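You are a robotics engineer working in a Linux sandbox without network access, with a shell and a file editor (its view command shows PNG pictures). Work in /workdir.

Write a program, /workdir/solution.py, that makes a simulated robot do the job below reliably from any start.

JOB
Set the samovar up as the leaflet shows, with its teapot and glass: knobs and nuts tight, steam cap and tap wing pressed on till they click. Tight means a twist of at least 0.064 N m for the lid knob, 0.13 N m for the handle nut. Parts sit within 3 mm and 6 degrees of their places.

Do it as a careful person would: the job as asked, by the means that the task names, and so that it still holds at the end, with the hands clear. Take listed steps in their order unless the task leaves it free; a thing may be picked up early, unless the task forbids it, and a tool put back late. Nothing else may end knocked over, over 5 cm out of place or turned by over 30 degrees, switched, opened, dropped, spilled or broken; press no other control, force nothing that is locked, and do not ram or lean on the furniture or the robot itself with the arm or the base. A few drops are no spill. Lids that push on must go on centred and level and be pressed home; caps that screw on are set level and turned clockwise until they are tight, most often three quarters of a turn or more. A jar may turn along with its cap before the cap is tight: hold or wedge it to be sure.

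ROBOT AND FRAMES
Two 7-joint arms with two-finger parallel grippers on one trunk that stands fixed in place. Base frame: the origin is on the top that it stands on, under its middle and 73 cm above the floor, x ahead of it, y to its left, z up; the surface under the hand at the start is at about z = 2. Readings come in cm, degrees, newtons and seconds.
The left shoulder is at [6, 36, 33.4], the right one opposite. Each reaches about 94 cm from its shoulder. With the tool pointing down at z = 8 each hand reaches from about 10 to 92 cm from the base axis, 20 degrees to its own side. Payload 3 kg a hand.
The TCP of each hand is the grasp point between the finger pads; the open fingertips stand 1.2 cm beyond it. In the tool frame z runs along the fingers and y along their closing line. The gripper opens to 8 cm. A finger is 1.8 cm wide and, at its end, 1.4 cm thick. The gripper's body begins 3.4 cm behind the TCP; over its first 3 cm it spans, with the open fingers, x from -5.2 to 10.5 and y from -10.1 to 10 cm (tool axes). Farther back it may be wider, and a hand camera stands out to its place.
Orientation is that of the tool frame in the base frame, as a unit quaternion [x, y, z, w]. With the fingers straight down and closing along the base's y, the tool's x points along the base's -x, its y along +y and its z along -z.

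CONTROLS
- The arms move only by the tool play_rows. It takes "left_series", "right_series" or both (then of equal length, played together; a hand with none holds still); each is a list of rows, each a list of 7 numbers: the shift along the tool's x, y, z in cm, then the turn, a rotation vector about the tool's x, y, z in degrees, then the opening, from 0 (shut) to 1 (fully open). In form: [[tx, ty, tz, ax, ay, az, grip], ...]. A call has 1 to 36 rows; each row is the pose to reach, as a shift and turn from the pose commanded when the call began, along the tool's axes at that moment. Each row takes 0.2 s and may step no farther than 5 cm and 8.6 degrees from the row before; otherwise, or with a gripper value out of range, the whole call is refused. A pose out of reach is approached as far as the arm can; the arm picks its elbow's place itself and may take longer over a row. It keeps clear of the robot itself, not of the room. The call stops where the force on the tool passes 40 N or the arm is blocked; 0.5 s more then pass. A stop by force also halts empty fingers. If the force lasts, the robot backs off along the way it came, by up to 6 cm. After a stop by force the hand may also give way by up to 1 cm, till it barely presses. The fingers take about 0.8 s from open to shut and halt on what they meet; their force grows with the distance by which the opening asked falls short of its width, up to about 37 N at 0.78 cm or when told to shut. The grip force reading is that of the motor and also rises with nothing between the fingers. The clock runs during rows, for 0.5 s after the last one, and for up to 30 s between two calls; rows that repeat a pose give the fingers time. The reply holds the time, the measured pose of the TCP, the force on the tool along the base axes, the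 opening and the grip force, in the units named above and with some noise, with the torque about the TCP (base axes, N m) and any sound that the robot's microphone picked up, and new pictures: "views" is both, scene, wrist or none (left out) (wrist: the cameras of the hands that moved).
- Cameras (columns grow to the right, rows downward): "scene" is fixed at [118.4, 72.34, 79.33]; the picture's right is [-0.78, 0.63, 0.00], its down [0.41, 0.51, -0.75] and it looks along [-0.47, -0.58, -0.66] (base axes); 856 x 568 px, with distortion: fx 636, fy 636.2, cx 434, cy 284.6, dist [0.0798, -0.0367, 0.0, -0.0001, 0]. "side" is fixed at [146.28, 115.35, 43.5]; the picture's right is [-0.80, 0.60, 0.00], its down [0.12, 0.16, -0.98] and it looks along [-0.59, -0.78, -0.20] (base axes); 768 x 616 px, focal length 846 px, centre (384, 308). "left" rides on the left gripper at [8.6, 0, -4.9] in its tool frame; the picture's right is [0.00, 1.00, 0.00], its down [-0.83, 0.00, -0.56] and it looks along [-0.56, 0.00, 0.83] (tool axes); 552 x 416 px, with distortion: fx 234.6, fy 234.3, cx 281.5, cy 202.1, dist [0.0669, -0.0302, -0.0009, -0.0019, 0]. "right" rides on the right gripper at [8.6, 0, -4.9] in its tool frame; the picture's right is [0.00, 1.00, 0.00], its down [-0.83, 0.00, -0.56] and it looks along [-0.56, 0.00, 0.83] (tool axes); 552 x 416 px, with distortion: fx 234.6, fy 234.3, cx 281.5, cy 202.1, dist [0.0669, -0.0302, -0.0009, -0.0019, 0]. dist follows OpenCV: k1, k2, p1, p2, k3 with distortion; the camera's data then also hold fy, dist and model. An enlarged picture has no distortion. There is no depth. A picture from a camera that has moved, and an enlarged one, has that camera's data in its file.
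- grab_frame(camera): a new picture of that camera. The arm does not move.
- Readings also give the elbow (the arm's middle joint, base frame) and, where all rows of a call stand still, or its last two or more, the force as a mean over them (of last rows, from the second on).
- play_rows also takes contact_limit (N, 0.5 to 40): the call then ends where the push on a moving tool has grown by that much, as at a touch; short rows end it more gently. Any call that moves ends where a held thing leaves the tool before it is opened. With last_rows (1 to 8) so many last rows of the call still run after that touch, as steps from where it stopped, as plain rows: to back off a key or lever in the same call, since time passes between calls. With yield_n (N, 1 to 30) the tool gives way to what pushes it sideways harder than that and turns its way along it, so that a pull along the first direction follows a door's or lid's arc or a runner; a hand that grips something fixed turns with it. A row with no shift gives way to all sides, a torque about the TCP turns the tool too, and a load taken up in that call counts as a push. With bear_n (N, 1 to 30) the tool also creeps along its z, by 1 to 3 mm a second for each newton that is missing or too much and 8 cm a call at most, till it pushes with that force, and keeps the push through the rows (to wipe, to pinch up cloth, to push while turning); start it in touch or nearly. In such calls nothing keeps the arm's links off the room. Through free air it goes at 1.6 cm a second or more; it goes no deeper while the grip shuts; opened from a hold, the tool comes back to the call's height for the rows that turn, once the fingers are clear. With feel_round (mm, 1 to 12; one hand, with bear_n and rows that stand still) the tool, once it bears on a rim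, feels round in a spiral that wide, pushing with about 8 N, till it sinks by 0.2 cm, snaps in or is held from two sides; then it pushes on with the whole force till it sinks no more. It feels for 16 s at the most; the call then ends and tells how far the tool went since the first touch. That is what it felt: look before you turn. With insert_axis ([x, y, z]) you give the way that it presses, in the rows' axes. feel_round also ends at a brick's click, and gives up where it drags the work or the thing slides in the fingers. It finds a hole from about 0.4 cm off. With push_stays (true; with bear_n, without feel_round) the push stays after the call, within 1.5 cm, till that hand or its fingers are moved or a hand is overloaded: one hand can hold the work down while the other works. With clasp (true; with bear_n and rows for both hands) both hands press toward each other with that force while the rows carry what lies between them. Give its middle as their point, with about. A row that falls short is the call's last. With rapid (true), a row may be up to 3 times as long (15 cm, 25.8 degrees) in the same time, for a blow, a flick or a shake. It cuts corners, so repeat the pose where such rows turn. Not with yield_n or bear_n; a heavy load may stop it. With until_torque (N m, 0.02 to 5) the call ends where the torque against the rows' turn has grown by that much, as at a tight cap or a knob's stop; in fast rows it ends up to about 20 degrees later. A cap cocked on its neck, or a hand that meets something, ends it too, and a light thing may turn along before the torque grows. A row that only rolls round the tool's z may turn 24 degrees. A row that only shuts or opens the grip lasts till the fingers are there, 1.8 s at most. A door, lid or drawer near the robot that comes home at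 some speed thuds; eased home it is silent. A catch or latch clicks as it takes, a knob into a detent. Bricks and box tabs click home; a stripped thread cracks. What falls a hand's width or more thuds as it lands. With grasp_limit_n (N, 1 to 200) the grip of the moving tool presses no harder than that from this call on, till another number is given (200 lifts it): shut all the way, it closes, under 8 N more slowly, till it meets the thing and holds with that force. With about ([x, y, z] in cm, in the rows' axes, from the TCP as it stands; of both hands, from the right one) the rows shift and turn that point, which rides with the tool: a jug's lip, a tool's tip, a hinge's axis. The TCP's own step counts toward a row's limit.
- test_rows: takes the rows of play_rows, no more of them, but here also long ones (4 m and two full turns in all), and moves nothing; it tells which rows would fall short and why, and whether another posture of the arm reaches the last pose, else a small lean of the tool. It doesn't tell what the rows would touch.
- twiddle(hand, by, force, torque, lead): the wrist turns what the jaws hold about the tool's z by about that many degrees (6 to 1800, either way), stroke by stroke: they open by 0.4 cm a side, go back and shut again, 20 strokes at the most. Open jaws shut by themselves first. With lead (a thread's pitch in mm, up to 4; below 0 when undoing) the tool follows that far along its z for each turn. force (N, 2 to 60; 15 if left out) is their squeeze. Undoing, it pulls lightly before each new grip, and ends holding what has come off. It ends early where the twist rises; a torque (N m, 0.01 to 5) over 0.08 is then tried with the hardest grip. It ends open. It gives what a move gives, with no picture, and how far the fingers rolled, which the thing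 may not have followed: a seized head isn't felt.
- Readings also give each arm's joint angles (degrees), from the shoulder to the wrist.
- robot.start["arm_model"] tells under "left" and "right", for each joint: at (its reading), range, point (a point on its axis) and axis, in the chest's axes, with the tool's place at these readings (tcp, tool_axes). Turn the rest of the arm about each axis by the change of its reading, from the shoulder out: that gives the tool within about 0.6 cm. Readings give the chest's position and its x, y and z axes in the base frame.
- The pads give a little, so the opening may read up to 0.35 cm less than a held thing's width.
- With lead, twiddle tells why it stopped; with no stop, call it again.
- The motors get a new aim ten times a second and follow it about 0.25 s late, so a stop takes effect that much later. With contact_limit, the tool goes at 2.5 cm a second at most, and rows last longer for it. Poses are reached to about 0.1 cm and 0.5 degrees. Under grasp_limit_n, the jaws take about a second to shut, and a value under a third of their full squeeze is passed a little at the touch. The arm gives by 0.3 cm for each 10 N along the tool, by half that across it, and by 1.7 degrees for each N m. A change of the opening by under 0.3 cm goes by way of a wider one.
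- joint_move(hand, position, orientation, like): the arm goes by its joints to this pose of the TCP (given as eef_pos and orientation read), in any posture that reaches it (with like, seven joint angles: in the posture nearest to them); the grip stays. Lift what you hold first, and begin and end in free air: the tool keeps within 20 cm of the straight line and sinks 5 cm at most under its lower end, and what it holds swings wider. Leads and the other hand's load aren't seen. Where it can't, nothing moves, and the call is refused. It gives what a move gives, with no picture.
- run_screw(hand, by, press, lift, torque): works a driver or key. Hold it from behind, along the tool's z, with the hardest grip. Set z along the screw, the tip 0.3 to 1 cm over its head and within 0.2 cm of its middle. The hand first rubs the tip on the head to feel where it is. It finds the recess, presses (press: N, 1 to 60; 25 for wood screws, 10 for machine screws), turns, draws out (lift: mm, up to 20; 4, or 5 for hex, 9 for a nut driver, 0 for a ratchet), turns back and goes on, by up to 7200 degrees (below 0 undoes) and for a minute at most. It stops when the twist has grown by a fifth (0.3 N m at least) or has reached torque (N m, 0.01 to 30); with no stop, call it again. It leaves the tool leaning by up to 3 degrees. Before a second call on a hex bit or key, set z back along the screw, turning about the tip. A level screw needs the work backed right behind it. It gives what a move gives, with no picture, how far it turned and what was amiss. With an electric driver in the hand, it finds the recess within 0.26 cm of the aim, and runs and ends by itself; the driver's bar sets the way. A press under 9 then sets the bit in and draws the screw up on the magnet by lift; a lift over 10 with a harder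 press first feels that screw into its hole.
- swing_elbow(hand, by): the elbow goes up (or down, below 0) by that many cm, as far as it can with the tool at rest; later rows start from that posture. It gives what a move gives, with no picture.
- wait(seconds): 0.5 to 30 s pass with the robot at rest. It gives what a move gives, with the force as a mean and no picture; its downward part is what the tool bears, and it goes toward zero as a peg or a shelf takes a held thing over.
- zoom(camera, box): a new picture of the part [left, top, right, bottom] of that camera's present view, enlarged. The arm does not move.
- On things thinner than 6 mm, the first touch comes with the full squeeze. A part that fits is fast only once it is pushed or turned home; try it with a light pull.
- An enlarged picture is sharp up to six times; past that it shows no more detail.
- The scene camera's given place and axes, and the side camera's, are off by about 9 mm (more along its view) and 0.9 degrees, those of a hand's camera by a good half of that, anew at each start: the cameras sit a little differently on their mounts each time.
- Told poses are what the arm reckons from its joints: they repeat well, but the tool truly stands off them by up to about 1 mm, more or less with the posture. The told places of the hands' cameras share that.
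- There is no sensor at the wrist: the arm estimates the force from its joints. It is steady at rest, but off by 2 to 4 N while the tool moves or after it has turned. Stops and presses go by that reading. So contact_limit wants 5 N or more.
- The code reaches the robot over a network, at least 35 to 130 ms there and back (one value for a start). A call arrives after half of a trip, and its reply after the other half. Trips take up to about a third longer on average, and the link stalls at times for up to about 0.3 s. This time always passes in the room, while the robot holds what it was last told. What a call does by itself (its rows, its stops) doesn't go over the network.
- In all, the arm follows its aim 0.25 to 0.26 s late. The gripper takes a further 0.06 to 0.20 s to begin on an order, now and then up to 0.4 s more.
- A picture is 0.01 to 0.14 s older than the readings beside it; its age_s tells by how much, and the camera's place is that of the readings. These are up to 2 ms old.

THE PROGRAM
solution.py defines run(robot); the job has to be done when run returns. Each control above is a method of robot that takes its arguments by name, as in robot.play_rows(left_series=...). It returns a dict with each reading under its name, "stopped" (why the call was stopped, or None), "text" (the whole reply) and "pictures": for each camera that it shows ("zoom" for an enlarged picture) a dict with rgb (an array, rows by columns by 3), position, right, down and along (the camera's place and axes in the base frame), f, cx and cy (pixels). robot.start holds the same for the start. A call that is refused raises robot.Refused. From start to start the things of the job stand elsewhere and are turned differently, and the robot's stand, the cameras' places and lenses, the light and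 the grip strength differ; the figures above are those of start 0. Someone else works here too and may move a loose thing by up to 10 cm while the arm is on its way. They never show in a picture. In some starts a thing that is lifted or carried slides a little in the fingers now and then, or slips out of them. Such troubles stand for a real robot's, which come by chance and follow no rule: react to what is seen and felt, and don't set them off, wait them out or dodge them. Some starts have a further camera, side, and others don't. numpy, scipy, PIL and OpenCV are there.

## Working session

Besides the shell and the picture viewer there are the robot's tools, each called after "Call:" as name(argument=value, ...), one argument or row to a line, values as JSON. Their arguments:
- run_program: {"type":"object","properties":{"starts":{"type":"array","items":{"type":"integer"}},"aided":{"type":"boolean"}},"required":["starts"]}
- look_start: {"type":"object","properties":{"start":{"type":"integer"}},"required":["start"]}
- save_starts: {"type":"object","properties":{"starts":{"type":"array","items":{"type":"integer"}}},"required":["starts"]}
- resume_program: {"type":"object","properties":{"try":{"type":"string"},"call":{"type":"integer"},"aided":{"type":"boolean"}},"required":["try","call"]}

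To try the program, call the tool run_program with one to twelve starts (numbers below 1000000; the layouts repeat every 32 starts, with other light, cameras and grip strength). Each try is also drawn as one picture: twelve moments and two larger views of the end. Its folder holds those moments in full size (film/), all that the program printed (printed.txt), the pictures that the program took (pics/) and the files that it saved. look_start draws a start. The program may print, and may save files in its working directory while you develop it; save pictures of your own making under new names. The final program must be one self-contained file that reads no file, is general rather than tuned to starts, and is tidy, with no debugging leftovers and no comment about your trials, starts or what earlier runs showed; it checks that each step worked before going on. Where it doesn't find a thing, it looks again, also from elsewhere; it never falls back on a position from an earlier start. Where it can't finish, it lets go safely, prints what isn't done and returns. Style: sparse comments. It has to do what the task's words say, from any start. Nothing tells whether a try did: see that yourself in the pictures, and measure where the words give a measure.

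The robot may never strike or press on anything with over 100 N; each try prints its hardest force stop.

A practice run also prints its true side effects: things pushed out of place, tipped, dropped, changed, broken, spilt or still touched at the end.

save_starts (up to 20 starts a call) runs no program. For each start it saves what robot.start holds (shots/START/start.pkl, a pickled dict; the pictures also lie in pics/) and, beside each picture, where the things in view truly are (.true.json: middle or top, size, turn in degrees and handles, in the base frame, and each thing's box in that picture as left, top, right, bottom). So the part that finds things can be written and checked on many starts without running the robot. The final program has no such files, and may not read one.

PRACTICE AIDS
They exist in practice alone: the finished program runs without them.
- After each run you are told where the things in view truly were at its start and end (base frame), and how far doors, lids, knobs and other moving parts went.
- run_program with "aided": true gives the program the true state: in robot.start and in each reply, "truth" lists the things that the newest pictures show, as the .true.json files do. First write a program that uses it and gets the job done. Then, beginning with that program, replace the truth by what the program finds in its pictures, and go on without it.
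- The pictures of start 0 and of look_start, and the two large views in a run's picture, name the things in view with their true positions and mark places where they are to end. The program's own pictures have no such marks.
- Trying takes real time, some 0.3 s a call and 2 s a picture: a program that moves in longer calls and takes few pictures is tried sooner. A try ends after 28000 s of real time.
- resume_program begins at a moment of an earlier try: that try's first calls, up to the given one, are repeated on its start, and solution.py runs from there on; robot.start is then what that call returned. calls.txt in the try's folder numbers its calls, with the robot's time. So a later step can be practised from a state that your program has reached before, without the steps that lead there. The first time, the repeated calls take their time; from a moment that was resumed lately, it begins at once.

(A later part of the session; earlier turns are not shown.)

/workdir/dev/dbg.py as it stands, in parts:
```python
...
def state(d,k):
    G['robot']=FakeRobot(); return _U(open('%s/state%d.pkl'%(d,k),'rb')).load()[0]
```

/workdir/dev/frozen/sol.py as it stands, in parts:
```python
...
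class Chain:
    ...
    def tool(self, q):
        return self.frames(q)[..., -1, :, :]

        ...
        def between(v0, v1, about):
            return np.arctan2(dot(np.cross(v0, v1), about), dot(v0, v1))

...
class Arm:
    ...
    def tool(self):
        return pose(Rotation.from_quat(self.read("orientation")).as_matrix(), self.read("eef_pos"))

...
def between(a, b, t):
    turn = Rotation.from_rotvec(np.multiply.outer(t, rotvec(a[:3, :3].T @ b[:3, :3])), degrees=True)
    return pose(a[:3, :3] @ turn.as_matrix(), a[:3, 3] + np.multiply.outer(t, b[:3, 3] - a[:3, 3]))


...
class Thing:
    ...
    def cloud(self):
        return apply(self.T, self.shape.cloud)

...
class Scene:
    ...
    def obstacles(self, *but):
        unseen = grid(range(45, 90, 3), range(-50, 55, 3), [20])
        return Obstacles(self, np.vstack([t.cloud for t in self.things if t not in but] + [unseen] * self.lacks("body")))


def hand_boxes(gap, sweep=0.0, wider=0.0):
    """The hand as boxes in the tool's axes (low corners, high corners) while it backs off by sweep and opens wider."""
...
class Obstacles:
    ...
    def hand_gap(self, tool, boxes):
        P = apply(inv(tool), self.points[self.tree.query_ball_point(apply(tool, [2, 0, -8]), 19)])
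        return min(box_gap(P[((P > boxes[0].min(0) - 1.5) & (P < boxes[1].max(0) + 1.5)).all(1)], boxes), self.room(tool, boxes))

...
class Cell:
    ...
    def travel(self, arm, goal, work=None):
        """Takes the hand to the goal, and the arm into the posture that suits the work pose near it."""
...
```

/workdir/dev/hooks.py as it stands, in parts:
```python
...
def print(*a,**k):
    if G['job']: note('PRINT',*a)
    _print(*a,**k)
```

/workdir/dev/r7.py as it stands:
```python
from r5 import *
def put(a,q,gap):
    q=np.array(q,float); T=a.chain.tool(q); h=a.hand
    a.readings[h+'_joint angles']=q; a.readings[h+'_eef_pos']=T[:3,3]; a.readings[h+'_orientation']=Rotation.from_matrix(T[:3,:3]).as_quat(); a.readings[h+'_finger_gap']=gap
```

```bash
cd /workdir/dev; awk '$1>=296 && $1<=312' ../runs/039_start6151/joints.txt | cut -c1-200; cat r5.py | head -40; W=170 ./lg 6151 0 5 | grep -E "TRUTH|VERIFY|PRINT|STEP|mate"
```

```text
296 -1 485.4 36.2 39.2 2.6 73.6 -8.4 66.5 86.4 27.11 -20.08 52.69 1.2 -2.2 1.6 2.05
297 -1 487.1 41.0 39.1 3.5 76.2 -9.3 64.8 92.1 25.49 -18.38 52.8 1.8 -1.3 1.6 2.05
298 -1 487.1 41.0 39.1 3.5 76.2 -9.3 64.8 92.1 25.49 -18.38 52.8 1.8 -1.3 1.6 2.05
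299 -1 487.1 41.0 39.1 3.5 76.2 -9.3 64.8 92.1 25.49 -18.38 52.8 1.8 -1.3 1.6 2.05
300 -1 489.1 41.0 39.3 3.3 77.1 -9.3 63.7 92.7 25.61 -18.3 52.69 1.8 -0.5 1.0 2.05
301 -1 490.2 41.1 39.7 3.3 77.3 -9.4 63.0 92.8 25.7 -18.21 52.51 1.5 -1.2 2.1 2.05
302 -1 497.0 39.9 43.6 4.8 78.9 -11.3 57.8 94.3 26.8 -17.71 50.61 -0.3 -0.8 0.4 2.05
303 -1 498.3 39.9 43.6 4.8 78.8 -11.3 58.1 94.0 26.8 -17.71 50.61 -1.0 0.4 0.3 2.05
304 -1 499.5 39.9 43.6 4.8 78.8 -11.3 58.1 94.0 26.9 -17.69 50.6 -0.5 0.6 -0.6 2.94
305 -1 501.0 39.9 40.8 4.9 77.4 -10.8 62.1 93.4 26.19 -18.22 51.91 0.3 0.7 -0.6 2.94
306 -1 501.0 39.9 40.8 4.9 77.4 -10.8 62.1 93.4 26.19 -18.22 51.91 0.3 0.7 -0.6 2.94
307 -1 502.5 35.2 38.9 4.0 75.9 -9.7 64.9 87.1 27.11 -20.4 52.81 -0.8 2.0 -1.1 2.94
308 -1 502.5 35.2 38.9 4.0 75.9 -9.7 64.9 87.1 27.11 -20.4 52.81 -0.8 2.0 -1.1 2.94
309 -1 505.7 35.3 37.8 4.1 73.6 -9.5 68.2 86.6 26.82 -20.62 53.28 0.4 1.2 -0.4 2.94
310 -1 507.0 21.9 39.8 23.6 73.2 -22.8 70.4 92.9 28.89 -23.21 52.81 -0.7 0.4 -0.8 2.94
311 -1 510.3 -7.3 -35.5 -1.9 139.7 -0.8 76.0 -8.3 -5.61 -34.8 63.9 -0.6 0.9 2.0 2.94
312 1 511.8 -28.7 -26.9 -0.4 133.3 0.0 73.4 -28.9 -0.09 32.72 65.32 0.7 1.9 1.5 3.75
from r1 import *
def upto(J,k):
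    for step in STEPS[:k]:
        t=[t for t in J.scene.named(step.name) if t.loose][0]; t.T=J.seat(step)@pose(rot('z',step.facings[0])); t.fitted=True
if __name__=='__main__':
  for s,k in((18,9),(18,10),(22,9),(22,10)):
    J=job_of(s); upto(J,k); step=STEPS[k]; t=J.scene.named(step.name)[0]; P=Planner(J.scene,J.arms,t); t0=time.time()
    a=J.direct_plan(step)(P); t1=time.time(); b=P.aside(t.T)
    print(s,step.name,t.middle.round(1),'seat',a and (round(a.cost,1),a.grasp.pitch),'%.1fs'%(t1-t0),'pick',b and (round(b.cost,1),b.grasp.pitch),'%.1fs'%(time.time()-t1))
73|81 ==== STEP 0 tube
90|105 mate body [-0.04 0.04 0.06] 0 sup 0.57 v42,43
100|119 VERIFY tube [0.06 0.17 0]
101|120 ==== STEP 1 lid
113|139 TRUTH samovar lid 4.00 5 [52.6, -18.2, 5.3] play_rows right [52.60 -18.02 6.77]
114|141 TRUTH samovar lid -8.00 4 [54.6, -16.0, 8.4] play_rows right [54.57 -15.81 9.89]
116|145 TRUTH samovar lid -85.00 0 [66.3, -2.1, 26.8] play_rows right [66.35 -2.15 28.37]
118|147 TRUTH samovar lid -85.00 0 [61.6, 3.0, 25.4] play_rows right [61.58 2.98 26.96]
119|147 mate tube [0.01 0.01 -0.02] 0 sup 0.74 v49,50
121|148 TRUTH samovar lid -85.00 0 [61.5, 3.1, 24.5] play_rows right [61.53 3.00 26.02]
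122|150 TRUTH samovar lid -84.00 0 [61.5, 3.0, 23.9] play_rows right [61.55 3.02 25.42]
123|156 TRUTH samovar lid -85.00 0 [61.5, 3.1, 19.2] play_rows right [61.53 3.08 20.75]
129|161 VERIFY lid [0.02 0.14 0.03]
130|163 ==== STEP 2 cap
144|183 mate lid [-0.02 0.01 0.16] -0.23 sup 0.59 v56,57
154|194 mate lid [0 0.03 0.12] 0 sup 0.57 v59,60
154|194 VERIFY cap [0.02 0.23 0]
155|195 ==== STEP 3 knob
172|222 mate lid [-0.05 -0.08 0.22] 0.20 sup 0.63 v63,64
176|227 TRUTH samovar lid -84.00 0 [61.5, 3.0, 19.2] play_rows right [60.98 7.62 21.62]
178|231 TRUTH samovar lid -85.00 0 [61.5, 3.0, 19.2] play_rows right [61.03 7.62 21.59]
179|234 TRUTH samovar lid -86.00 0 [61.5, 3.0, 19.2] play_rows right [60.95 7.61 21.59]
180|237 TRUTH samovar lid -85.00 0 [61.5, 2.9, 19.2] play_rows right [61.03 7.60 21.66]
182|243 TRUTH samovar lid -84.00 0 [61.5, 3.0, 19.2] play_rows right [61.03 7.56 21.55]
183|247 TRUTH samovar lid -85.00 0 [61.5, 3.0, 19.2] play_rows right [60.92 7.56 21.55]
184|250 TRUTH samovar lid -84.00 0 [61.5, 2.9, 19.2] play_rows right [61.00 7.60 21.54]
185|253 TRUTH samovar lid -85.00 0 [61.5, 3.0, 19.2] play_rows right [60.95 7.64 21.54]
186|256 TRUTH samovar lid -85.00 0 [61.4, 3.0, 19.2] play_rows right [61.05 7.60 21.44]
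187|259 TRUTH samovar lid -86.00 0 [61.5, 3.0, 19.2] play_rows right [60.91 7.57 21.51]
188|262 TRUTH samovar lid -84.00 0 [61.5, 2.9, 19.2] play_rows right [61.03 7.62 21.49]
189|265 TRUTH samovar lid -86.00 0 [61.5, 3.0, 19.2] play_rows right [60.91 7.63 21.38]
190|268 TRUTH samovar lid -85.00 0 [61.5, 2.9, 19.2] play_rows right [61.04 7.58 21.40]
192|274 TRUTH samovar lid -84.00 0 [61.5, 2.9, 19.2] play_rows right [61.03 7.54 21.45]
193|276 TRUTH samovar lid -85.00 0 [61.5, 2.9, 19.2] play_rows right [60.93 7.66 21.42]
194|289 TRUTH samovar lid -82.00 0 [61.6, 2.9, 19.2] twiddle right [60.99 7.58 21.36]
198|292 mate lid [0.15 -0.22 0.21] 0 sup 0.63 v66,67
198|292 VERIFY knob [0.17 0.27 0]
199|294 ==== STEP 4 knob
211|312 mate lid [0.19 0.13 0.13] 1.92 sup 0.68 v70,71
218|324 TRUTH samovar lid -83.00 0 [61.6, 2.9, 19.2] play_rows right [62.20 -1.65 21.65]
219|328 TRUTH samovar lid -82.00 0 [61.7, 3.0, 19.2] play_rows right [62.19 -1.56 21.65]
220|331 TRUTH samovar lid -83.00 0 [61.6, 2.9, 19.2] play_rows right [62.24 -1.65 21.61]
221|335 TRUTH samovar lid -82.00 0 [61.7, 3.0, 19.2] play_rows right [62.24 -1.57 21.63]
223|342 TRUTH samovar lid -83.00 0 [61.6, 2.9, 19.2] play_rows right [62.20 -1.55 21.65]
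226|352 TRUTH samovar lid -82.00 0 [61.6, 2.9, 19.2] play_rows right [62.19 -1.49 21.51]
227|356 TRUTH samovar lid -83.00 0 [61.6, 2.9, 19.2] play_rows right [62.22 -1.65 21.48]
228|360 TRUTH samovar lid -82.00 0 [61.6, 2.9, 19.2] play_rows right [62.22 -1.60 21.60]
230|367 TRUTH samovar lid -83.00 0 [61.6, 2.9, 19.2] play_rows right [62.23 -1.58 21.49]
231|370 TRUTH samovar lid -82.00 0 [61.7, 3.0, 19.2] play_rows right [62.20 -1.58 21.46]
232|383 TRUTH samovar lid -81.00 0 [61.5, 3.0, 19.2] twiddle right [62.23 -1.63 21.40]
236|386 mate lid [-0.13 0.03 0.16] 0 sup 0.62 v73,74
236|386 VERIFY knob [0.28 0.27 0]
250|409 TRUTH samovar lid -85.00 0 [61.5, 2.9, 19.2] play_rows left [61.88 -1.65 21.28]
255|413 mate lid [0.01 -0.06 0.06] 0 sup 0.76 v77,78
255|413 VERIFY knob [0.03 0.12 0]
256|414 ==== STEP 5 grip
```

```bash
cd /workdir/dev; cat > r8.py <<'EOF'
from r7 import *
J=state('/workdir/runs/039_start6151',5)
a=J.arms[0]
put(a,[35.2,38.9,4.0,75.9,-9.7,64.9,87.1],2.94); goal=a.tool
put(a,[39.9,40.8,4.9,77.4,-10.8,62.1,93.4],2.94); a.opening=2.95
print(a.tool.round(2),goal.round(2),sep='\n')
for t in J.scene.things:
    if t.fitted: print(t.name,t.T[:3,3].round(2), t.cloud[:,2].max())
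ob=J.scene.obstacles()
calls=[]
a.play=lambda poses,**k: calls.append(np.array(poses)) or {'stopped':None}
try: J.travel(a,goal)
except Exception as e: print(e)
print(calls[0][:,:3,3].round(2))
P=np.array([a.tool,*calls[0]])
for i in range(len(P)-1):
    print([round(ob.hand_gap(T,hand_boxes(2.94)),2) for T in between(P[i],P[i+1],np.linspace(0,1,5))])
EOF
python r8.py
```

```text
[[-0.71  0.7   0.08 60.53]
 [ 0.7   0.71 -0.08 13.29]
 [-0.11  0.   -0.99 20.53]
 [ 0.    0.    0.    1.  ]]
[[-0.71  0.7   0.08 65.05]
 [ 0.7   0.71 -0.08  7.99]
 [-0.11 -0.   -0.99 23.71]
 [ 0.    0.    0.    1.  ]]
tube [61.48  3.07  7.8 ] 22.80000000000005
lid [61.49  2.91 17.75] 20.55000000000003
knob [60.99  7.43 18.95] 21.35
knob [61.9  -1.69 18.95] 21.35000000000001
cap [57.06  2.72 18.95] 20.450000000000003
the right arm was held up
[[61.63 12.01 21.65]
 [63.69  9.59 23.67]
 [65.05  7.99 23.71]
 [65.05  7.99 23.71]]
[np.float64(1.26), np.float64(1.42), np.float64(1.56), np.float64(1.37), np.float64(0.99)]
[np.float64(0.99), np.float64(0.24), np.float64(0.22), np.float64(0.61), np.float64(1.03)]
[np.float64(1.03), np.float64(1.04), np.float64(1.07), np.float64(1.23), np.float64(1.19)]
[np.float64(1.19), np.float64(1.19), np.float64(1.19), np.float64(1.19), np.float64(1.19)]
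```

```bash
cd /workdir; cp -r src src_bak038; cat src/e_vision.py | sed -n 60,154p; sed -n 1,135p src/i_find.py
```

```text
    P, D = apply(T, P), D @ T[:3, :3].T
    seen = view.shows(view.project(P))
    for other, place in [*others, *view.fingers]:
        if not other.clear and seen.any():
            back = inv(place)
            seen[seen] = ~other.hides(apply(back, P[seen]), apply(back, view.eye))
    return P[seen], D[seen]


class Match:
    """The picture's edges near a model's edges, and how a small motion about the pivot shifts the model's."""

    def __init__(self, view, P, D, pivot, reach):
        self.scale = view.scale(P.mean(0))
        self.reach = int(np.clip(reach * self.scale, 4, 90)) + 2
        uv = view.project(P)
        normals = unit(view.project(P + 0.01 * D) - uv)[:, ::-1] * [1, -1]
        pull = np.stack([dot(view.project(P + 0.01 * e) - uv, normals) for e in np.eye(3)], 1) * 100
        self.J = np.c_[pull, np.radians(np.cross(P - pivot, pull))]
        g = view.profiles(uv, normals, self.reach)
        before, here, after = g[:, :-2], g[:, 1:-1], g[:, 2:]
        self.ridge = np.where((here >= before) & (here > after), np.maximum(here - 0.004, 0) / (here + 0.035), 0)
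        rows, best = np.arange(len(g))[:, None], np.argsort(-self.ridge, 1)[:, :6]
        fine = (after - before) / np.maximum(2 * (2 * here - before - after), 1e-6)
        self.offsets = best + 1 - self.reach + np.clip(fine[rows, best], -0.5, 0.5)
        self.strength = self.ridge[rows, best]

    def votes(self, motions, blur):
        width = max(blur * self.scale, 1.0)
        s = np.arange(-self.reach, self.reach + 1)
        field = (self.strength[..., None] ** 2 * np.exp(-0.5 * ((s - self.offsets[..., None]) / width) ** 2)).max(1)
        some = np.arange(0, len(field), 1 + len(field) // 300)
        at = np.clip(self.J[some] @ motions.T + self.reach + 0.5, 0, 2 * self.reach).astype(int)
        return field[some[:, None], at].mean(0) * len(field)

    def equations(self, motion, blur):
        width = max(blur * self.scale, 0.9)
        residual = self.offsets - (self.J @ motion)[:, None]
        w = self.strength ** 2 * np.exp(-0.5 * (residual / width) ** 2)
        w /= (w.sum(1, keepdims=True) + 0.25) * width ** 2
        return self.J.T @ (self.J * w.sum(1)[:, None]), self.J.T @ (w * self.offsets).sum(1)

    def support(self, motion):
        residual = self.offsets - (self.J @ motion)[:, None]
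        return (self.strength * np.exp(-0.5 * (residual / max(0.035 * self.scale, 1.0)) ** 2)).max(1)


def freedom(shift, turn=0.0, axes=np.eye(3)):
    """Likely motions as columns: so far along and so many degrees about each of the axes."""
    sizes = np.r_[np.broadcast_to(shift, 3), np.broadcast_to(turn, 3)]
    return (np.kron(np.eye(2), axes) * sizes)[:, sizes > 0]


def fit(members, T, views, free, reach, others=(), rounds=3):
    """Moves a rigid group of (shape, pose within the group) onto the views' edges. Gives the pose and its support."""
    support = 0.0
    pivot = apply(T @ members[0][1], members[0][0].middle)
    gone = np.zeros(free.shape[1])
    for turn in range(rounds):
        placed = [(shape, T @ place) for shape, place in members]
        matches = []
        for view in views:
            P, D = map(np.vstack, zip(*[sight(view, *m, [*others, *(o for o in placed if o is not m)]) for m in placed]))
            if len(P) > 10:
                matches.append(Match(view, P, D, pivot, reach))
        if not matches:
            return T, 0.0
        x, blur = np.zeros(free.shape[1]), reach / 2
        if turn == 0:
            tries = np.random.default_rng(0).normal(size=(2500, len(x))) * np.linspace(0, 1, 2500)[:, None] ** 0.3
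            blur = reach / 6
            x = tries[np.argmax(sum(m.votes(tries @ free.T, blur) for m in matches) * (1 - 0.004 * dot(tries, tries)))]
        for width in np.geomspace(min(blur, 0.1), 0.022, 14):
            A, b = map(sum, zip(*[m.equations(free @ x, width) for m in matches]))
            x = np.linalg.solve(free.T @ A @ free / 20 + np.eye(len(x)), free.T @ b / 20 - gone)
        gone += x
        motion = free @ x
        support = np.concatenate([m.support(motion) for m in matches]).mean()
        R = Rotation.from_rotvec(motion[3:], degrees=True).as_matrix()
        T = pose(R, pivot + motion[:3] - R @ pivot) @ T
        pivot = pivot + motion[:3]
        reach = max(reach / 3, 0.12)
    return T, support


def best_of(fits):
    return max(fits, key=lambda found: found[1])


def alone(shape):
    return [(shape, np.eye(4))]


def fingers(tool, gap):
    return [(FINGER, tool @ pose(rot("z", a)) @ pose(p=(0, gap / 2, 0))) for a in (0, 180)]
# ---------------------------------------------------------------- finding things

BY_SIZE = [["teapot", "lid", "tube"], ["crown", "potlid", "strainer", "holder", "glass"],
           ["grip", "wing", "spindle", "knob", "nut", "cap"]]
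REDNESS, YELLOWNESS = np.float32([1, -2, 1]), np.float32([0, 1, -1])
TINTS = {**dict.fromkeys(SHAPES, (-0.1, 0.45)), **dict.fromkeys(["teapot", "potlid"], (-1.5, -0.15)),
         **dict.fromkeys(["body", "lid", "crown", "wing", "spindle", "nut"], (0.65, 2.5))}


def middle_value(stack):
    """The median along the first axis, leaving out NaN."""
    stack = np.sort(stack, 0)
    return np.take_along_axis(stack, np.isfinite(stack).sum(0, keepdims=True) // 2, 0)[0]


@functools.lru_cache(None)
def template(shape, solids, direction):
    P, D = shape.edges(shape.middle + 42 * unit(direction), shape.radius / 9, solids)
    some = np.linspace(0, len(P) - 1, min(len(P), 40)).astype(int)
    return P[some] - shape.middle, D[some]


class EdgeMap:
    """How much better than by chance a view bears out an edge of each direction at each spot."""

    def __init__(self, view, point):
        self.view = view
        shrink = min(1.0, 11 / view.scale(point))
        gx, gy = gradients(cv2.resize(view.rgb, None, fx=shrink, fy=shrink, interpolation=cv2.INTER_AREA))
        a, b = dot(gx, gx) - dot(gy, gy), 2 * dot(gx, gy)
        slope, normal = np.sqrt(np.hypot(a, b)), np.arctan2(b, a) / 2
        v, u = np.indices(slope.shape, np.float32)
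        beside = [cv2.remap(slope, u + s * np.cos(normal), v + s * np.sin(normal), cv2.INTER_LINEAR) for s in (1, -1)]
        grain = 0.002 + 2 * float(np.median(slope[::4, ::4]))
        ridge = np.where(slope >= np.maximum(*beside), np.maximum(slope - grain, 0) / (slope + 0.015), 0)
        layers = []
        for k in range(8):
            near = cv2.dilate(ridge * (np.abs(np.cos(normal - k * np.pi / 8)) > 0.945), np.ones((3, 3), np.uint8))
            near = cv2.resize(np.maximum(near, 0.6 * cv2.dilate(near, np.ones((3, 3), np.uint8))), None, fx=0.5, fy=0.5)
            layers.append(near - cv2.blur(near, (11, 11)))
        self.layers = (100 * np.stack(layers, -1)).astype(np.int8)
        self.shrink, self.strong = shrink / 2, self.layers.max(-1) > 33
        self.open = np.pad(np.ones(np.array(self.layers.shape[:2]) - 2, np.uint8), 1)
        for shape, T in view.fingers:
            self.cover(shape, T)

    def cells(self, P, offsets=np.zeros((1, 3))):
        """The flat index of the cell that shows each point, moved by each offset."""
        view, (rows, columns) = self.view, self.open.shape
        lens = view.camera[:3, :3] @ np.c_[np.r_[np.eye(2) * view.f, [view.centre + 0.5]] * self.shrink, UP]
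        u, v, w = (np.add.outer(a, b) for a, b in zip(np.float32(offsets @ lens).T, np.float32((P - view.eye) @ lens).T))
        return (v / w).clip(0, rows - 1).astype(np.int32) * columns + (u / w).clip(0, columns - 1).astype(np.int32)

    def cover(self, shape, T):
        """Takes a known thing out of the picture."""
        for solid, hull in zip(shape.solids, shape.hulls):
            outline = cv2.convexHull((self.view.project(apply(T, hull.points[hull.vertices])) * self.shrink).round().astype(np.int32))
            if solid is not getattr(shape, "sheet", None):
                cv2.fillConvexPoly(self.open, outline, 0)
            cv2.polylines(self.open, [outline], True, 0, 2)
        self.layers *= self.open[..., None].view(np.int8)

    def busy(self, P):
        density = cv2.blur(self.strong * self.open * np.float32(1), (23, 23))
        cells = self.cells(P)[0]
        return (density.take(cells) > 0.07) * self.open.take(cells), self.open.take(cells)

    def agreement(self, shape, solids, R, middles):
        """For the shape's middle at each place: the evidence for its outline, and how much of that is in sight."""
        sums = np.zeros((2, len(middles)))
        inside = np.flatnonzero(self.view.shows(self.view.project(middles), -20))
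        directions = np.round(4 * unit(self.view.eye - middles[inside]) @ R).astype(int)
        _, firsts, group = np.unique(directions @ [81, 9, 1], return_index=True, return_inverse=True)
        for k, first in enumerate(firsts):
            P, D = (A @ R.T for A in template(shape, solids, tuple(directions[first])))
            some = inside[group == k]
            run = self.view.project(middles[some[0]] + P + 0.01 * D) - self.view.project(middles[some[0]] + P)
            layer = np.round(np.arctan2(run[:, 0], -run[:, 1]) * 8 / np.pi).astype(np.int32) % 8
            cells = self.cells(middles[some], P)
            sums[:, some] = self.layers.take(cells * 8 + layer[:, None]).sum(0) / 100, self.open.take(cells).sum(0)
        return sums / 40


def leanings(tilts, step, span=360):
    return [rot(level(turn), tilt) for tilt in tilts for turn in np.arange(0.0, span, step)]


class Finder:
    """Searches views of a part of the table for the things that the scene lacks."""

    def __init__(self, scene, views, low, high):
        self.scene, self.hints = scene, []
        self.spots = grid(np.arange(low[0], min(high[0], TABLE_EDGE + 2), 0.35), np.arange(low[1], high[1], 0.35), [TABLE + 1.5])
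        self.maps = [EdgeMap(v, v.eye + v.camera[:3, 2] * (TABLE - v.eye[2]) / min(v.camera[2, 2], -0.3)) for v in views]
        self.cover(scene.things)

    def cover(self, things):
        for edges, thing in itertools.product(self.maps, things):
            edges.cover(thing.shape, thing.T)
        busy, seen = np.sum([edges.busy(self.spots) for edges in self.maps], 0)
        self.busy = self.spots[busy > 0.55 * seen]

    def score(self, shape, solids, R, middles):
        evidence, seen = sum(edges.agreement(shape, solids, R, middles) for edges in self.maps)
        return evidence / (seen + 0.6)

    def resting(self, shape, R, spots):
        """The shape's middle where it would rest over each spot."""
        if isinstance(shape, Deck):
            return spots * [1, 1, 0] + UP * TABLE + shape.middle
        P = (shape.cloud - shape.middle) @ R.T
        feet = P[np.unique((P @ (0.12 * level(np.arange(0, 360, 45.0)) - UP).T).argmax(0))]
        return np.c_[spots[:, :2], (self.scene.ground(spots[:, None] + feet) - feet[:, 2]).max(1)]

    def guesses(self, name, stage, spots, count):
        shape, found = SHAPES[name], []
        solids = shape.solids if name == "wing" else shape.core
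        for R, spin in itertools.product(attitudes(name, stage), range(0, 180, 30 if name == "wing" else 180)):
            R = R @ rot("z", spin)
            middles = self.resting(shape, R, spots)
            scores = self.score(shape, solids, R, middles)
            for _ in range(min(count, len(scores))):
                i = scores.argmax()
                found.append((scores[i], R, middles[i]))
                scores[norm(middles - middles[i]) < 1.5] = -1
        kept = []
        for score, R, middle in sorted(found, key=lambda f: -f[0]):
            if len(kept) < count and not any(norm(middle - m) < 1.5 and angle(R[:, 2], S[:, 2]) < 40 for _, S, m in kept):
                kept.append((score, R, middle))
        return [self.weigh(Thing(name, pose(R, middle - R @ shape.middle))) for score, R, middle in kept if score > 0.05]

    def spun(self, shape, T):
        turns = rot("z", np.arange(0, 360, min(6, 35 / shape.radius)))
        middle = apply(T, [shape.middle])
        return T @ pose(max(turns, key=lambda R: self.score(shape, shape.trim, T[:3, :3] @ R, middle)[0]))
```

```bash
cd /workdir; sed -n 135,244p src/i_find.py; cat dev/ed.py; cut -c1-220 dev/mock.py
```

```text
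        return T @ pose(max(turns, key=lambda R: self.score(shape, shape.trim, T[:3, :3] @ R, middle)[0]))

    def showing(self, thing):
        """For each place that was looked from, the view that shows the most of the thing."""
        cloud, best = thing.cloud[::7], {}
        for share, view in sorted(((m.open.take(m.cells(cloud)).mean(), m.view) for m in self.maps), key=lambda s: s[0]):
            if share > 0.35:
                best[tuple(view.eye.round())] = view
        return list(best.values())

    def weigh(self, thing):
        """Fits a guess to the views and notes how credible it is."""
        shape = thing.shape
        if shape.trim:
            thing.T = self.spun(shape, thing.T)
        views = self.showing(thing)
        free = freedom([0.2, 0.2, 0], [0, 0, 1]) if thing.name == "body" else freedom(0.22, [6, 6, 4 * bool(shape.trim)], thing.T[:3, :3])
        thing.T, support = fit(alone(shape), thing.T, views, free, 0.7, self.scene.others())
        thing.credit = 0.0
        if support and thing.middle[0] < TABLE_EDGE + 1.5:
            tint = middle_value(np.concatenate([view.colours(thing.cloud) for view in views]) @ YELLOWNESS)
            score = self.score(shape, shape.solids, thing.T[:3, :3], thing.middle[None])[0]
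            thing.credit = support + score - abs(tint - np.clip(tint, *TINTS[thing.name]))
        return thing

    def shaken(self, thing):
        """The most credible pose near a doubtful one, for things that lean on others or hang over an edge."""
        middle = pose(p=thing.shape.middle)
        for size in (22, 15, 9):
            if 0.3 < thing.credit < 0.7 and thing.loose:
                poses = [thing.T @ middle @ pose(rot(axis, turn)) @ inv(middle) for axis in "xyz" for turn in (size, -size)]
                poses += [shifted(thing.T, UP * rise / 24) for rise in (size, -size)]
                thing = max([thing, *(self.weigh(Thing(thing.name, T)) for T in poses)], key=lambda t: t.credit)
        return thing

    def second_thoughts(self, thing):
        """The most credible of all the ways that the thing could rest in about its place."""
        spots = self.spots[norm(self.spots[:, :2] - thing.middle[:2]) < 1.5]
        rivals = [g for stage in (1, 2) if thing.credit < 0.75 and thing.loose for g in self.guesses(thing.name, stage, spots, stage)]
        thing = max([thing, *rivals], key=lambda t: t.credit - 0.02 * (t is not thing))
        rivals = [self.weigh(Thing(thing.name, thing.T @ thing.shape.flip))] if thing.tilt > 45 else []
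        return max([thing, *rivals], key=lambda t: t.credit)

    def search(self, names):
        """Adds to the scene those of the named things that it lacks and the views show."""
        guesses = []
        for stage, enough in enumerate((0.6, 0.6, 0.5)):
            for name in filter(self.scene.lacks, names):
                spots = self.spots if SHAPES[name].radius > 7.5 else self.busy
                guesses += self.guesses(name, stage, spots, self.scene.lacks(name) + 2 + stage)
            found = []
            for thing in sorted(guesses, key=lambda t: -t.credit):
                if stage == 2 and self.scene.lacks(thing.name) and not self.scene.taken(thing):
                    thing = self.shaken(thing)
                if thing.credit > enough and self.scene.lacks(thing.name) and not self.scene.taken(thing):
                    found.append(self.second_thoughts(thing))
                    self.scene.things.append(found[-1])
            if found:
                self.cover(found)
        self.hints += [t for t in guesses if self.scene.lacks(t.name) and t.credit > 0.25 and not self.scene.taken(t)]


def attitudes(name, stage):
    """The ways that a thing may rest: upright, then leaning, then lying or upside down."""
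    step = 360 / np.ceil(7 * SHAPES[name].radius + 8)
    lying = leanings({"lid": [], "wing": [100, 125], "potlid": [130]}.get(name, [90]), step, 180 if name in REVERSIBLE else 360)
    return [[np.eye(3)], leanings([9], 60) + leanings([18], 36), lying + [DOWN] * (name not in REVERSIBLE)][stage]


def find_mats(views):
    P = grid(np.arange(40, 96, 0.25), np.arange(-64, 64, 0.25), [MAT]).reshape(224, 512, 3)
    red = middle_value([view.colours(P) @ REDNESS for view in views]) > 0.3
    _, labels, stats, _ = cv2.connectedComponentsWithStats(cv2.morphologyEx(np.uint8(red), cv2.MORPH_OPEN, np.ones((7, 7))))
    patches = [P[labels == k][:, :2] for k in np.argsort(-stats[1:, cv2.CC_STAT_AREA])[:2] + 1]
    for name, patch in zip(("peg mat", "cup mat"), sorted(patches, key=lambda p: p[:, 1].mean())):
        centre, (a, b), turn = cv2.minAreaRect(np.float32(patch))
        T = pose(rot("z", wrap(2 * turn + 180 * (a < b)) / 2), (*centre, TABLE))
        yield Thing(name, fit(alone(SHAPES[name]), T, views, freedom([0.5, 0.4, 0], [0, 0, 1.5]), 1.2)[0])


def find_wall(views, mat):
    """The wall stands just beyond the table's right edge."""
    across = np.arange(-72, mat.T[1, 3] - 13, 0.25)
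    P = grid(np.arange(66, 86, 0.5), across, [TABLE]).reshape(-1, len(across), 3)
    tint = middle_value(middle_value([view.colours(P) @ YELLOWNESS for view in views]))
    return across[np.nan_to_num(tint[2:] - tint[:-2]).argmax() + 1] - 1.2


def true_up(arms, views, scene):
    """Turns each camera about its TCP and shifts the mats and the body till all views of them agree."""
    for reach in (0.5, 0.25):
        matches = []
        for (i, thing), view in itertools.product(enumerate(scene.things), views):
            P, D = sight(view, thing.shape, thing.T, scene.others(thing), 7)
            if len(P) > 10:
                B = np.zeros((6, 2 + len(scene.things), 3))
                B[3:, arms.index(view.arm)] = 0.4 * view.tool[:3, :3]
                B[:, 2 + i] = freedom([0.3, 0.3, 0], [0, 0, 0.5])
                B[:3, 2 + i, 2] = np.radians(0.5) * np.cross(UP, view.tool[:3, 3] - thing.middle)
                matches.append((Match(view, P, D, view.tool[:3, 3], reach), B.reshape(6, -1)))
        x = np.zeros(6 + 3 * len(scene.things))
        for width in np.geomspace(reach / 2, 0.06, 8):
            terms = [(B, *match.equations(B @ x, width)) for match, B in matches]
            x = np.linalg.solve(20 * np.eye(len(x)) + sum(B.T @ A @ B for B, A, _ in terms), sum(B.T @ b for B, _, b in terms))
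        for arm, turn in zip(arms, x.reshape(-1, 3)):
            arm.mount = pose(rot(turn, -0.4 * norm(turn))) @ arm.mount
        for thing, (dx, dy, turn) in zip(scene.things, x.reshape(-1, 3)[2:]):
            thing.T = shifted(thing.T @ pose(rot("z", 0.5 * turn)), [0.3 * dx, 0.3 * dy, 0])
        for view in views:
            view.camera = view.tool @ view.arm.mount
import glob
def sub(f,*pairs):
    p=glob.glob('/workdir/src/%s_*.py'%f)[0] if len(f)==1 else '/workdir/dev/'+f; s=open(p).read()
    for a,b in zip(pairs[::2],pairs[1::2]):
        assert s.count(a)==1,(f,s.count(a),a); s=s.replace(a,b)
    open(p,'w').write(s)
# kinematic stand-in: runs the job on saved scenes and reports the least clearances
from p1 import *
import dbg
class Mock:
    Refused=KeyError
    def __init__(s,J): s.J=J; s.t=0; s.T={a.hand:a.tool for a in J.arms}; s.q={a.hand:a.joints for a in J.arms}; s.gap={h:8. for h in HANDS}; s.w=0; s.bad={}; s.n=0; s.jm=0; s.pressed=False
    def arm(s,h): return s.J.arms[HANDS.index(h)]
    def reply(s,h,**k):
        s.n+=1; T=s.arm(h).chain.tool(s.q[h]); s.t+=.5
        return {h+'_eef_pos':T[:3,3],h+'_orientation':Rotation.from_matrix(T[:3,:3]).as_quat(),h+'_finger_gap':s.gap[h],h+'_joint angles':s.q[h],'stopped':None,'clock':s.t,**k}
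    def flag(s,k,v): s.bad[s.step+':'+k]=round(float(min(v,s.bad.get(s.step+':'+k,9))),2)
    def check(s,h,Q,free):
        a=s.arm(h); O=s.J.scene.obstacles(a.load); g=O.arm_gap(a,Q).min()
        if g<.3 and not(s.step=='body' and not free): s.flag('arm@%d'%s.n,g)
        o=s.arm(HANDS[h=='right']); c,r=o.chain.spheres(s.q[o.hand]); g=(norm(a.chain.spheres(Q)[0][:,:,None]-c)-r).min()-5.7
        if g<3: s.flag('other',g)
        for T in a.chain.tool(Q):
            g=min(O.hand_gap(T,hand_boxes(s.gap[h]+.1)),O.above_ground(T,hand_boxes(s.gap[h]))+.2)
            if g<=0 and len(Q)>1 and free: s.flag('hand',g)
        s.rel=False
    def play_rows(s,contact_limit=None,**k):
        h='left' if 'left_series' in k else 'right'; rows=np.array(k[h+'_series']); a=s.arm(h); T=np.array([s.T[h]@delta(r[:6]) for r in rows])
        d=inv(np.r_[[s.T[h]],T[:-1]])@T; assert len(rows)<=36 and norm(d[:,:3,3]).max()<5 and ((norm(rotvec(d[:,:3,:3]))<8.6)|(norm(rotvec(d[:,:3,:3]))<24)&(norm(d[:,:3,3])<.01)).all()
        s.gap[h]=rows[-1,6]*8 or s.w; Q=a.chain.follow(s.q[h],T); s.check(h,Q,(contact_limit or 0)<14 and not s.pressed); s.pressed=(contact_limit or 0)>14 or s.pressed and len(rows)==1; s.q[h]=Q[-1]; s.T[h]=T[-1]; s.t+=
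        m=norm(a.chain.tool(Q)[:,:3,3]-T[:,:3,3]).max()
        if m>.7: s.flag('miss',-m)
        return s.reply(h,heard='snap' if (contact_limit or 0)>14 else None)
    def joint_move(s,hand,position,orientation,like):
        s.T[hand]=pose(Rotation.from_quat(orientation).as_matrix(),position); s.q[hand]=s.arm(hand).chain.follow(np.array(like),np.array([s.T[hand]]*3))[-1]; s.jm+=1; s.check(hand,s.q[hand][None],True); return s.reply(ha
    def twiddle(s,hand,**k): return s.reply(hand,stopped='torque asked for',**{'fingers rolled':30})
    def wait(s,seconds): return {}
def play(J,tag):
    M=Mock(J); J.surveyed=True; J.sweeps=7; J.home=J.body.T; G['tries']=8; M.step='start'; M.rel=False; out=[]; T0=time.time()
    for a in J.arms: a.robot=M
    dbg.dbg_call=lambda *a:None; Arm.view=lambda *a,**k:None; Job.measure=lambda *a,**k:True; Job.measure_mate=lambda *a:True; Job.measure_hold=lambda *a:None
    Job.look_around=Job.survey=lambda *a:out.append('LOOK%s'%vec(inv(J.home)@J.body.T)[[0,1,5]].round()); Job.inspect=lambda *a:[]
    def lower(self,arm,goal,beyond): arm.move(goal@inv(arm.hold),step=.5); return 0.
    Job.lower=lower
    def plan(p):
        M.w=p.grasp.width; M.step=p.thing.name; dt=time.time()-M.t0
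        if not p.final or p.cost>6 or dt>8: out.append('%s%s %s%.0f p%d%s'%(p.thing.name,'' if p.final else '(%d>%d)'%(p.thing.tilt,tilt(p.goal)+.5),p.arm.hand[0],p.cost,p.grasp.pitch,' %ds'%dt if dt>8 else ''))
        M.t0=time.time()
    def pr(*a):
        if 'no hand' in a[0] or 'in the way' in a[0]: raise Trouble('')
        out.append(a[0][:-15])
    dbg.dbg_plan=plan; dbg._print=pr
    dbg.note=lambda *a,**k:out.append('%s %s'%(a[0],np.round(a[1],1))) if a[0] in('route fault','draw') else None
    M.t0=time.time()
    try: getattr(J,'arrange',int)()
    except Trouble as e: out.append('FAIL %s'%e)
    for step in STEPS:
        M.t0=time.time(); ts=[t for t in J.scene.named(step.name) if t.loose]
        if not ts: out.append('NO '+step.name); continue
        try: J.install(step)
        except Trouble as e:
            out.append('FAIL %s %s %ds'%(step.name,[(*t.middle.round(1).tolist()[:2],int(t.tilt)) for t in ts],time.time()-M.t0)); t=ts[0]; t.T=J.seat(step)@pose(rot('z',step.facings[0])); t.fitted=True
    print(tag,'%ds'%(time.time()-T0),'sim %d calls %d jm %d:'%(M.t,M.n,M.jm),'; '.join(out)[:600],M.bad or '',flush=True)
import builtins; print=builtins.print
if __name__=='__main__':
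    for s in map(int,sys.argv[1:]): play(job_of(s),s)
```

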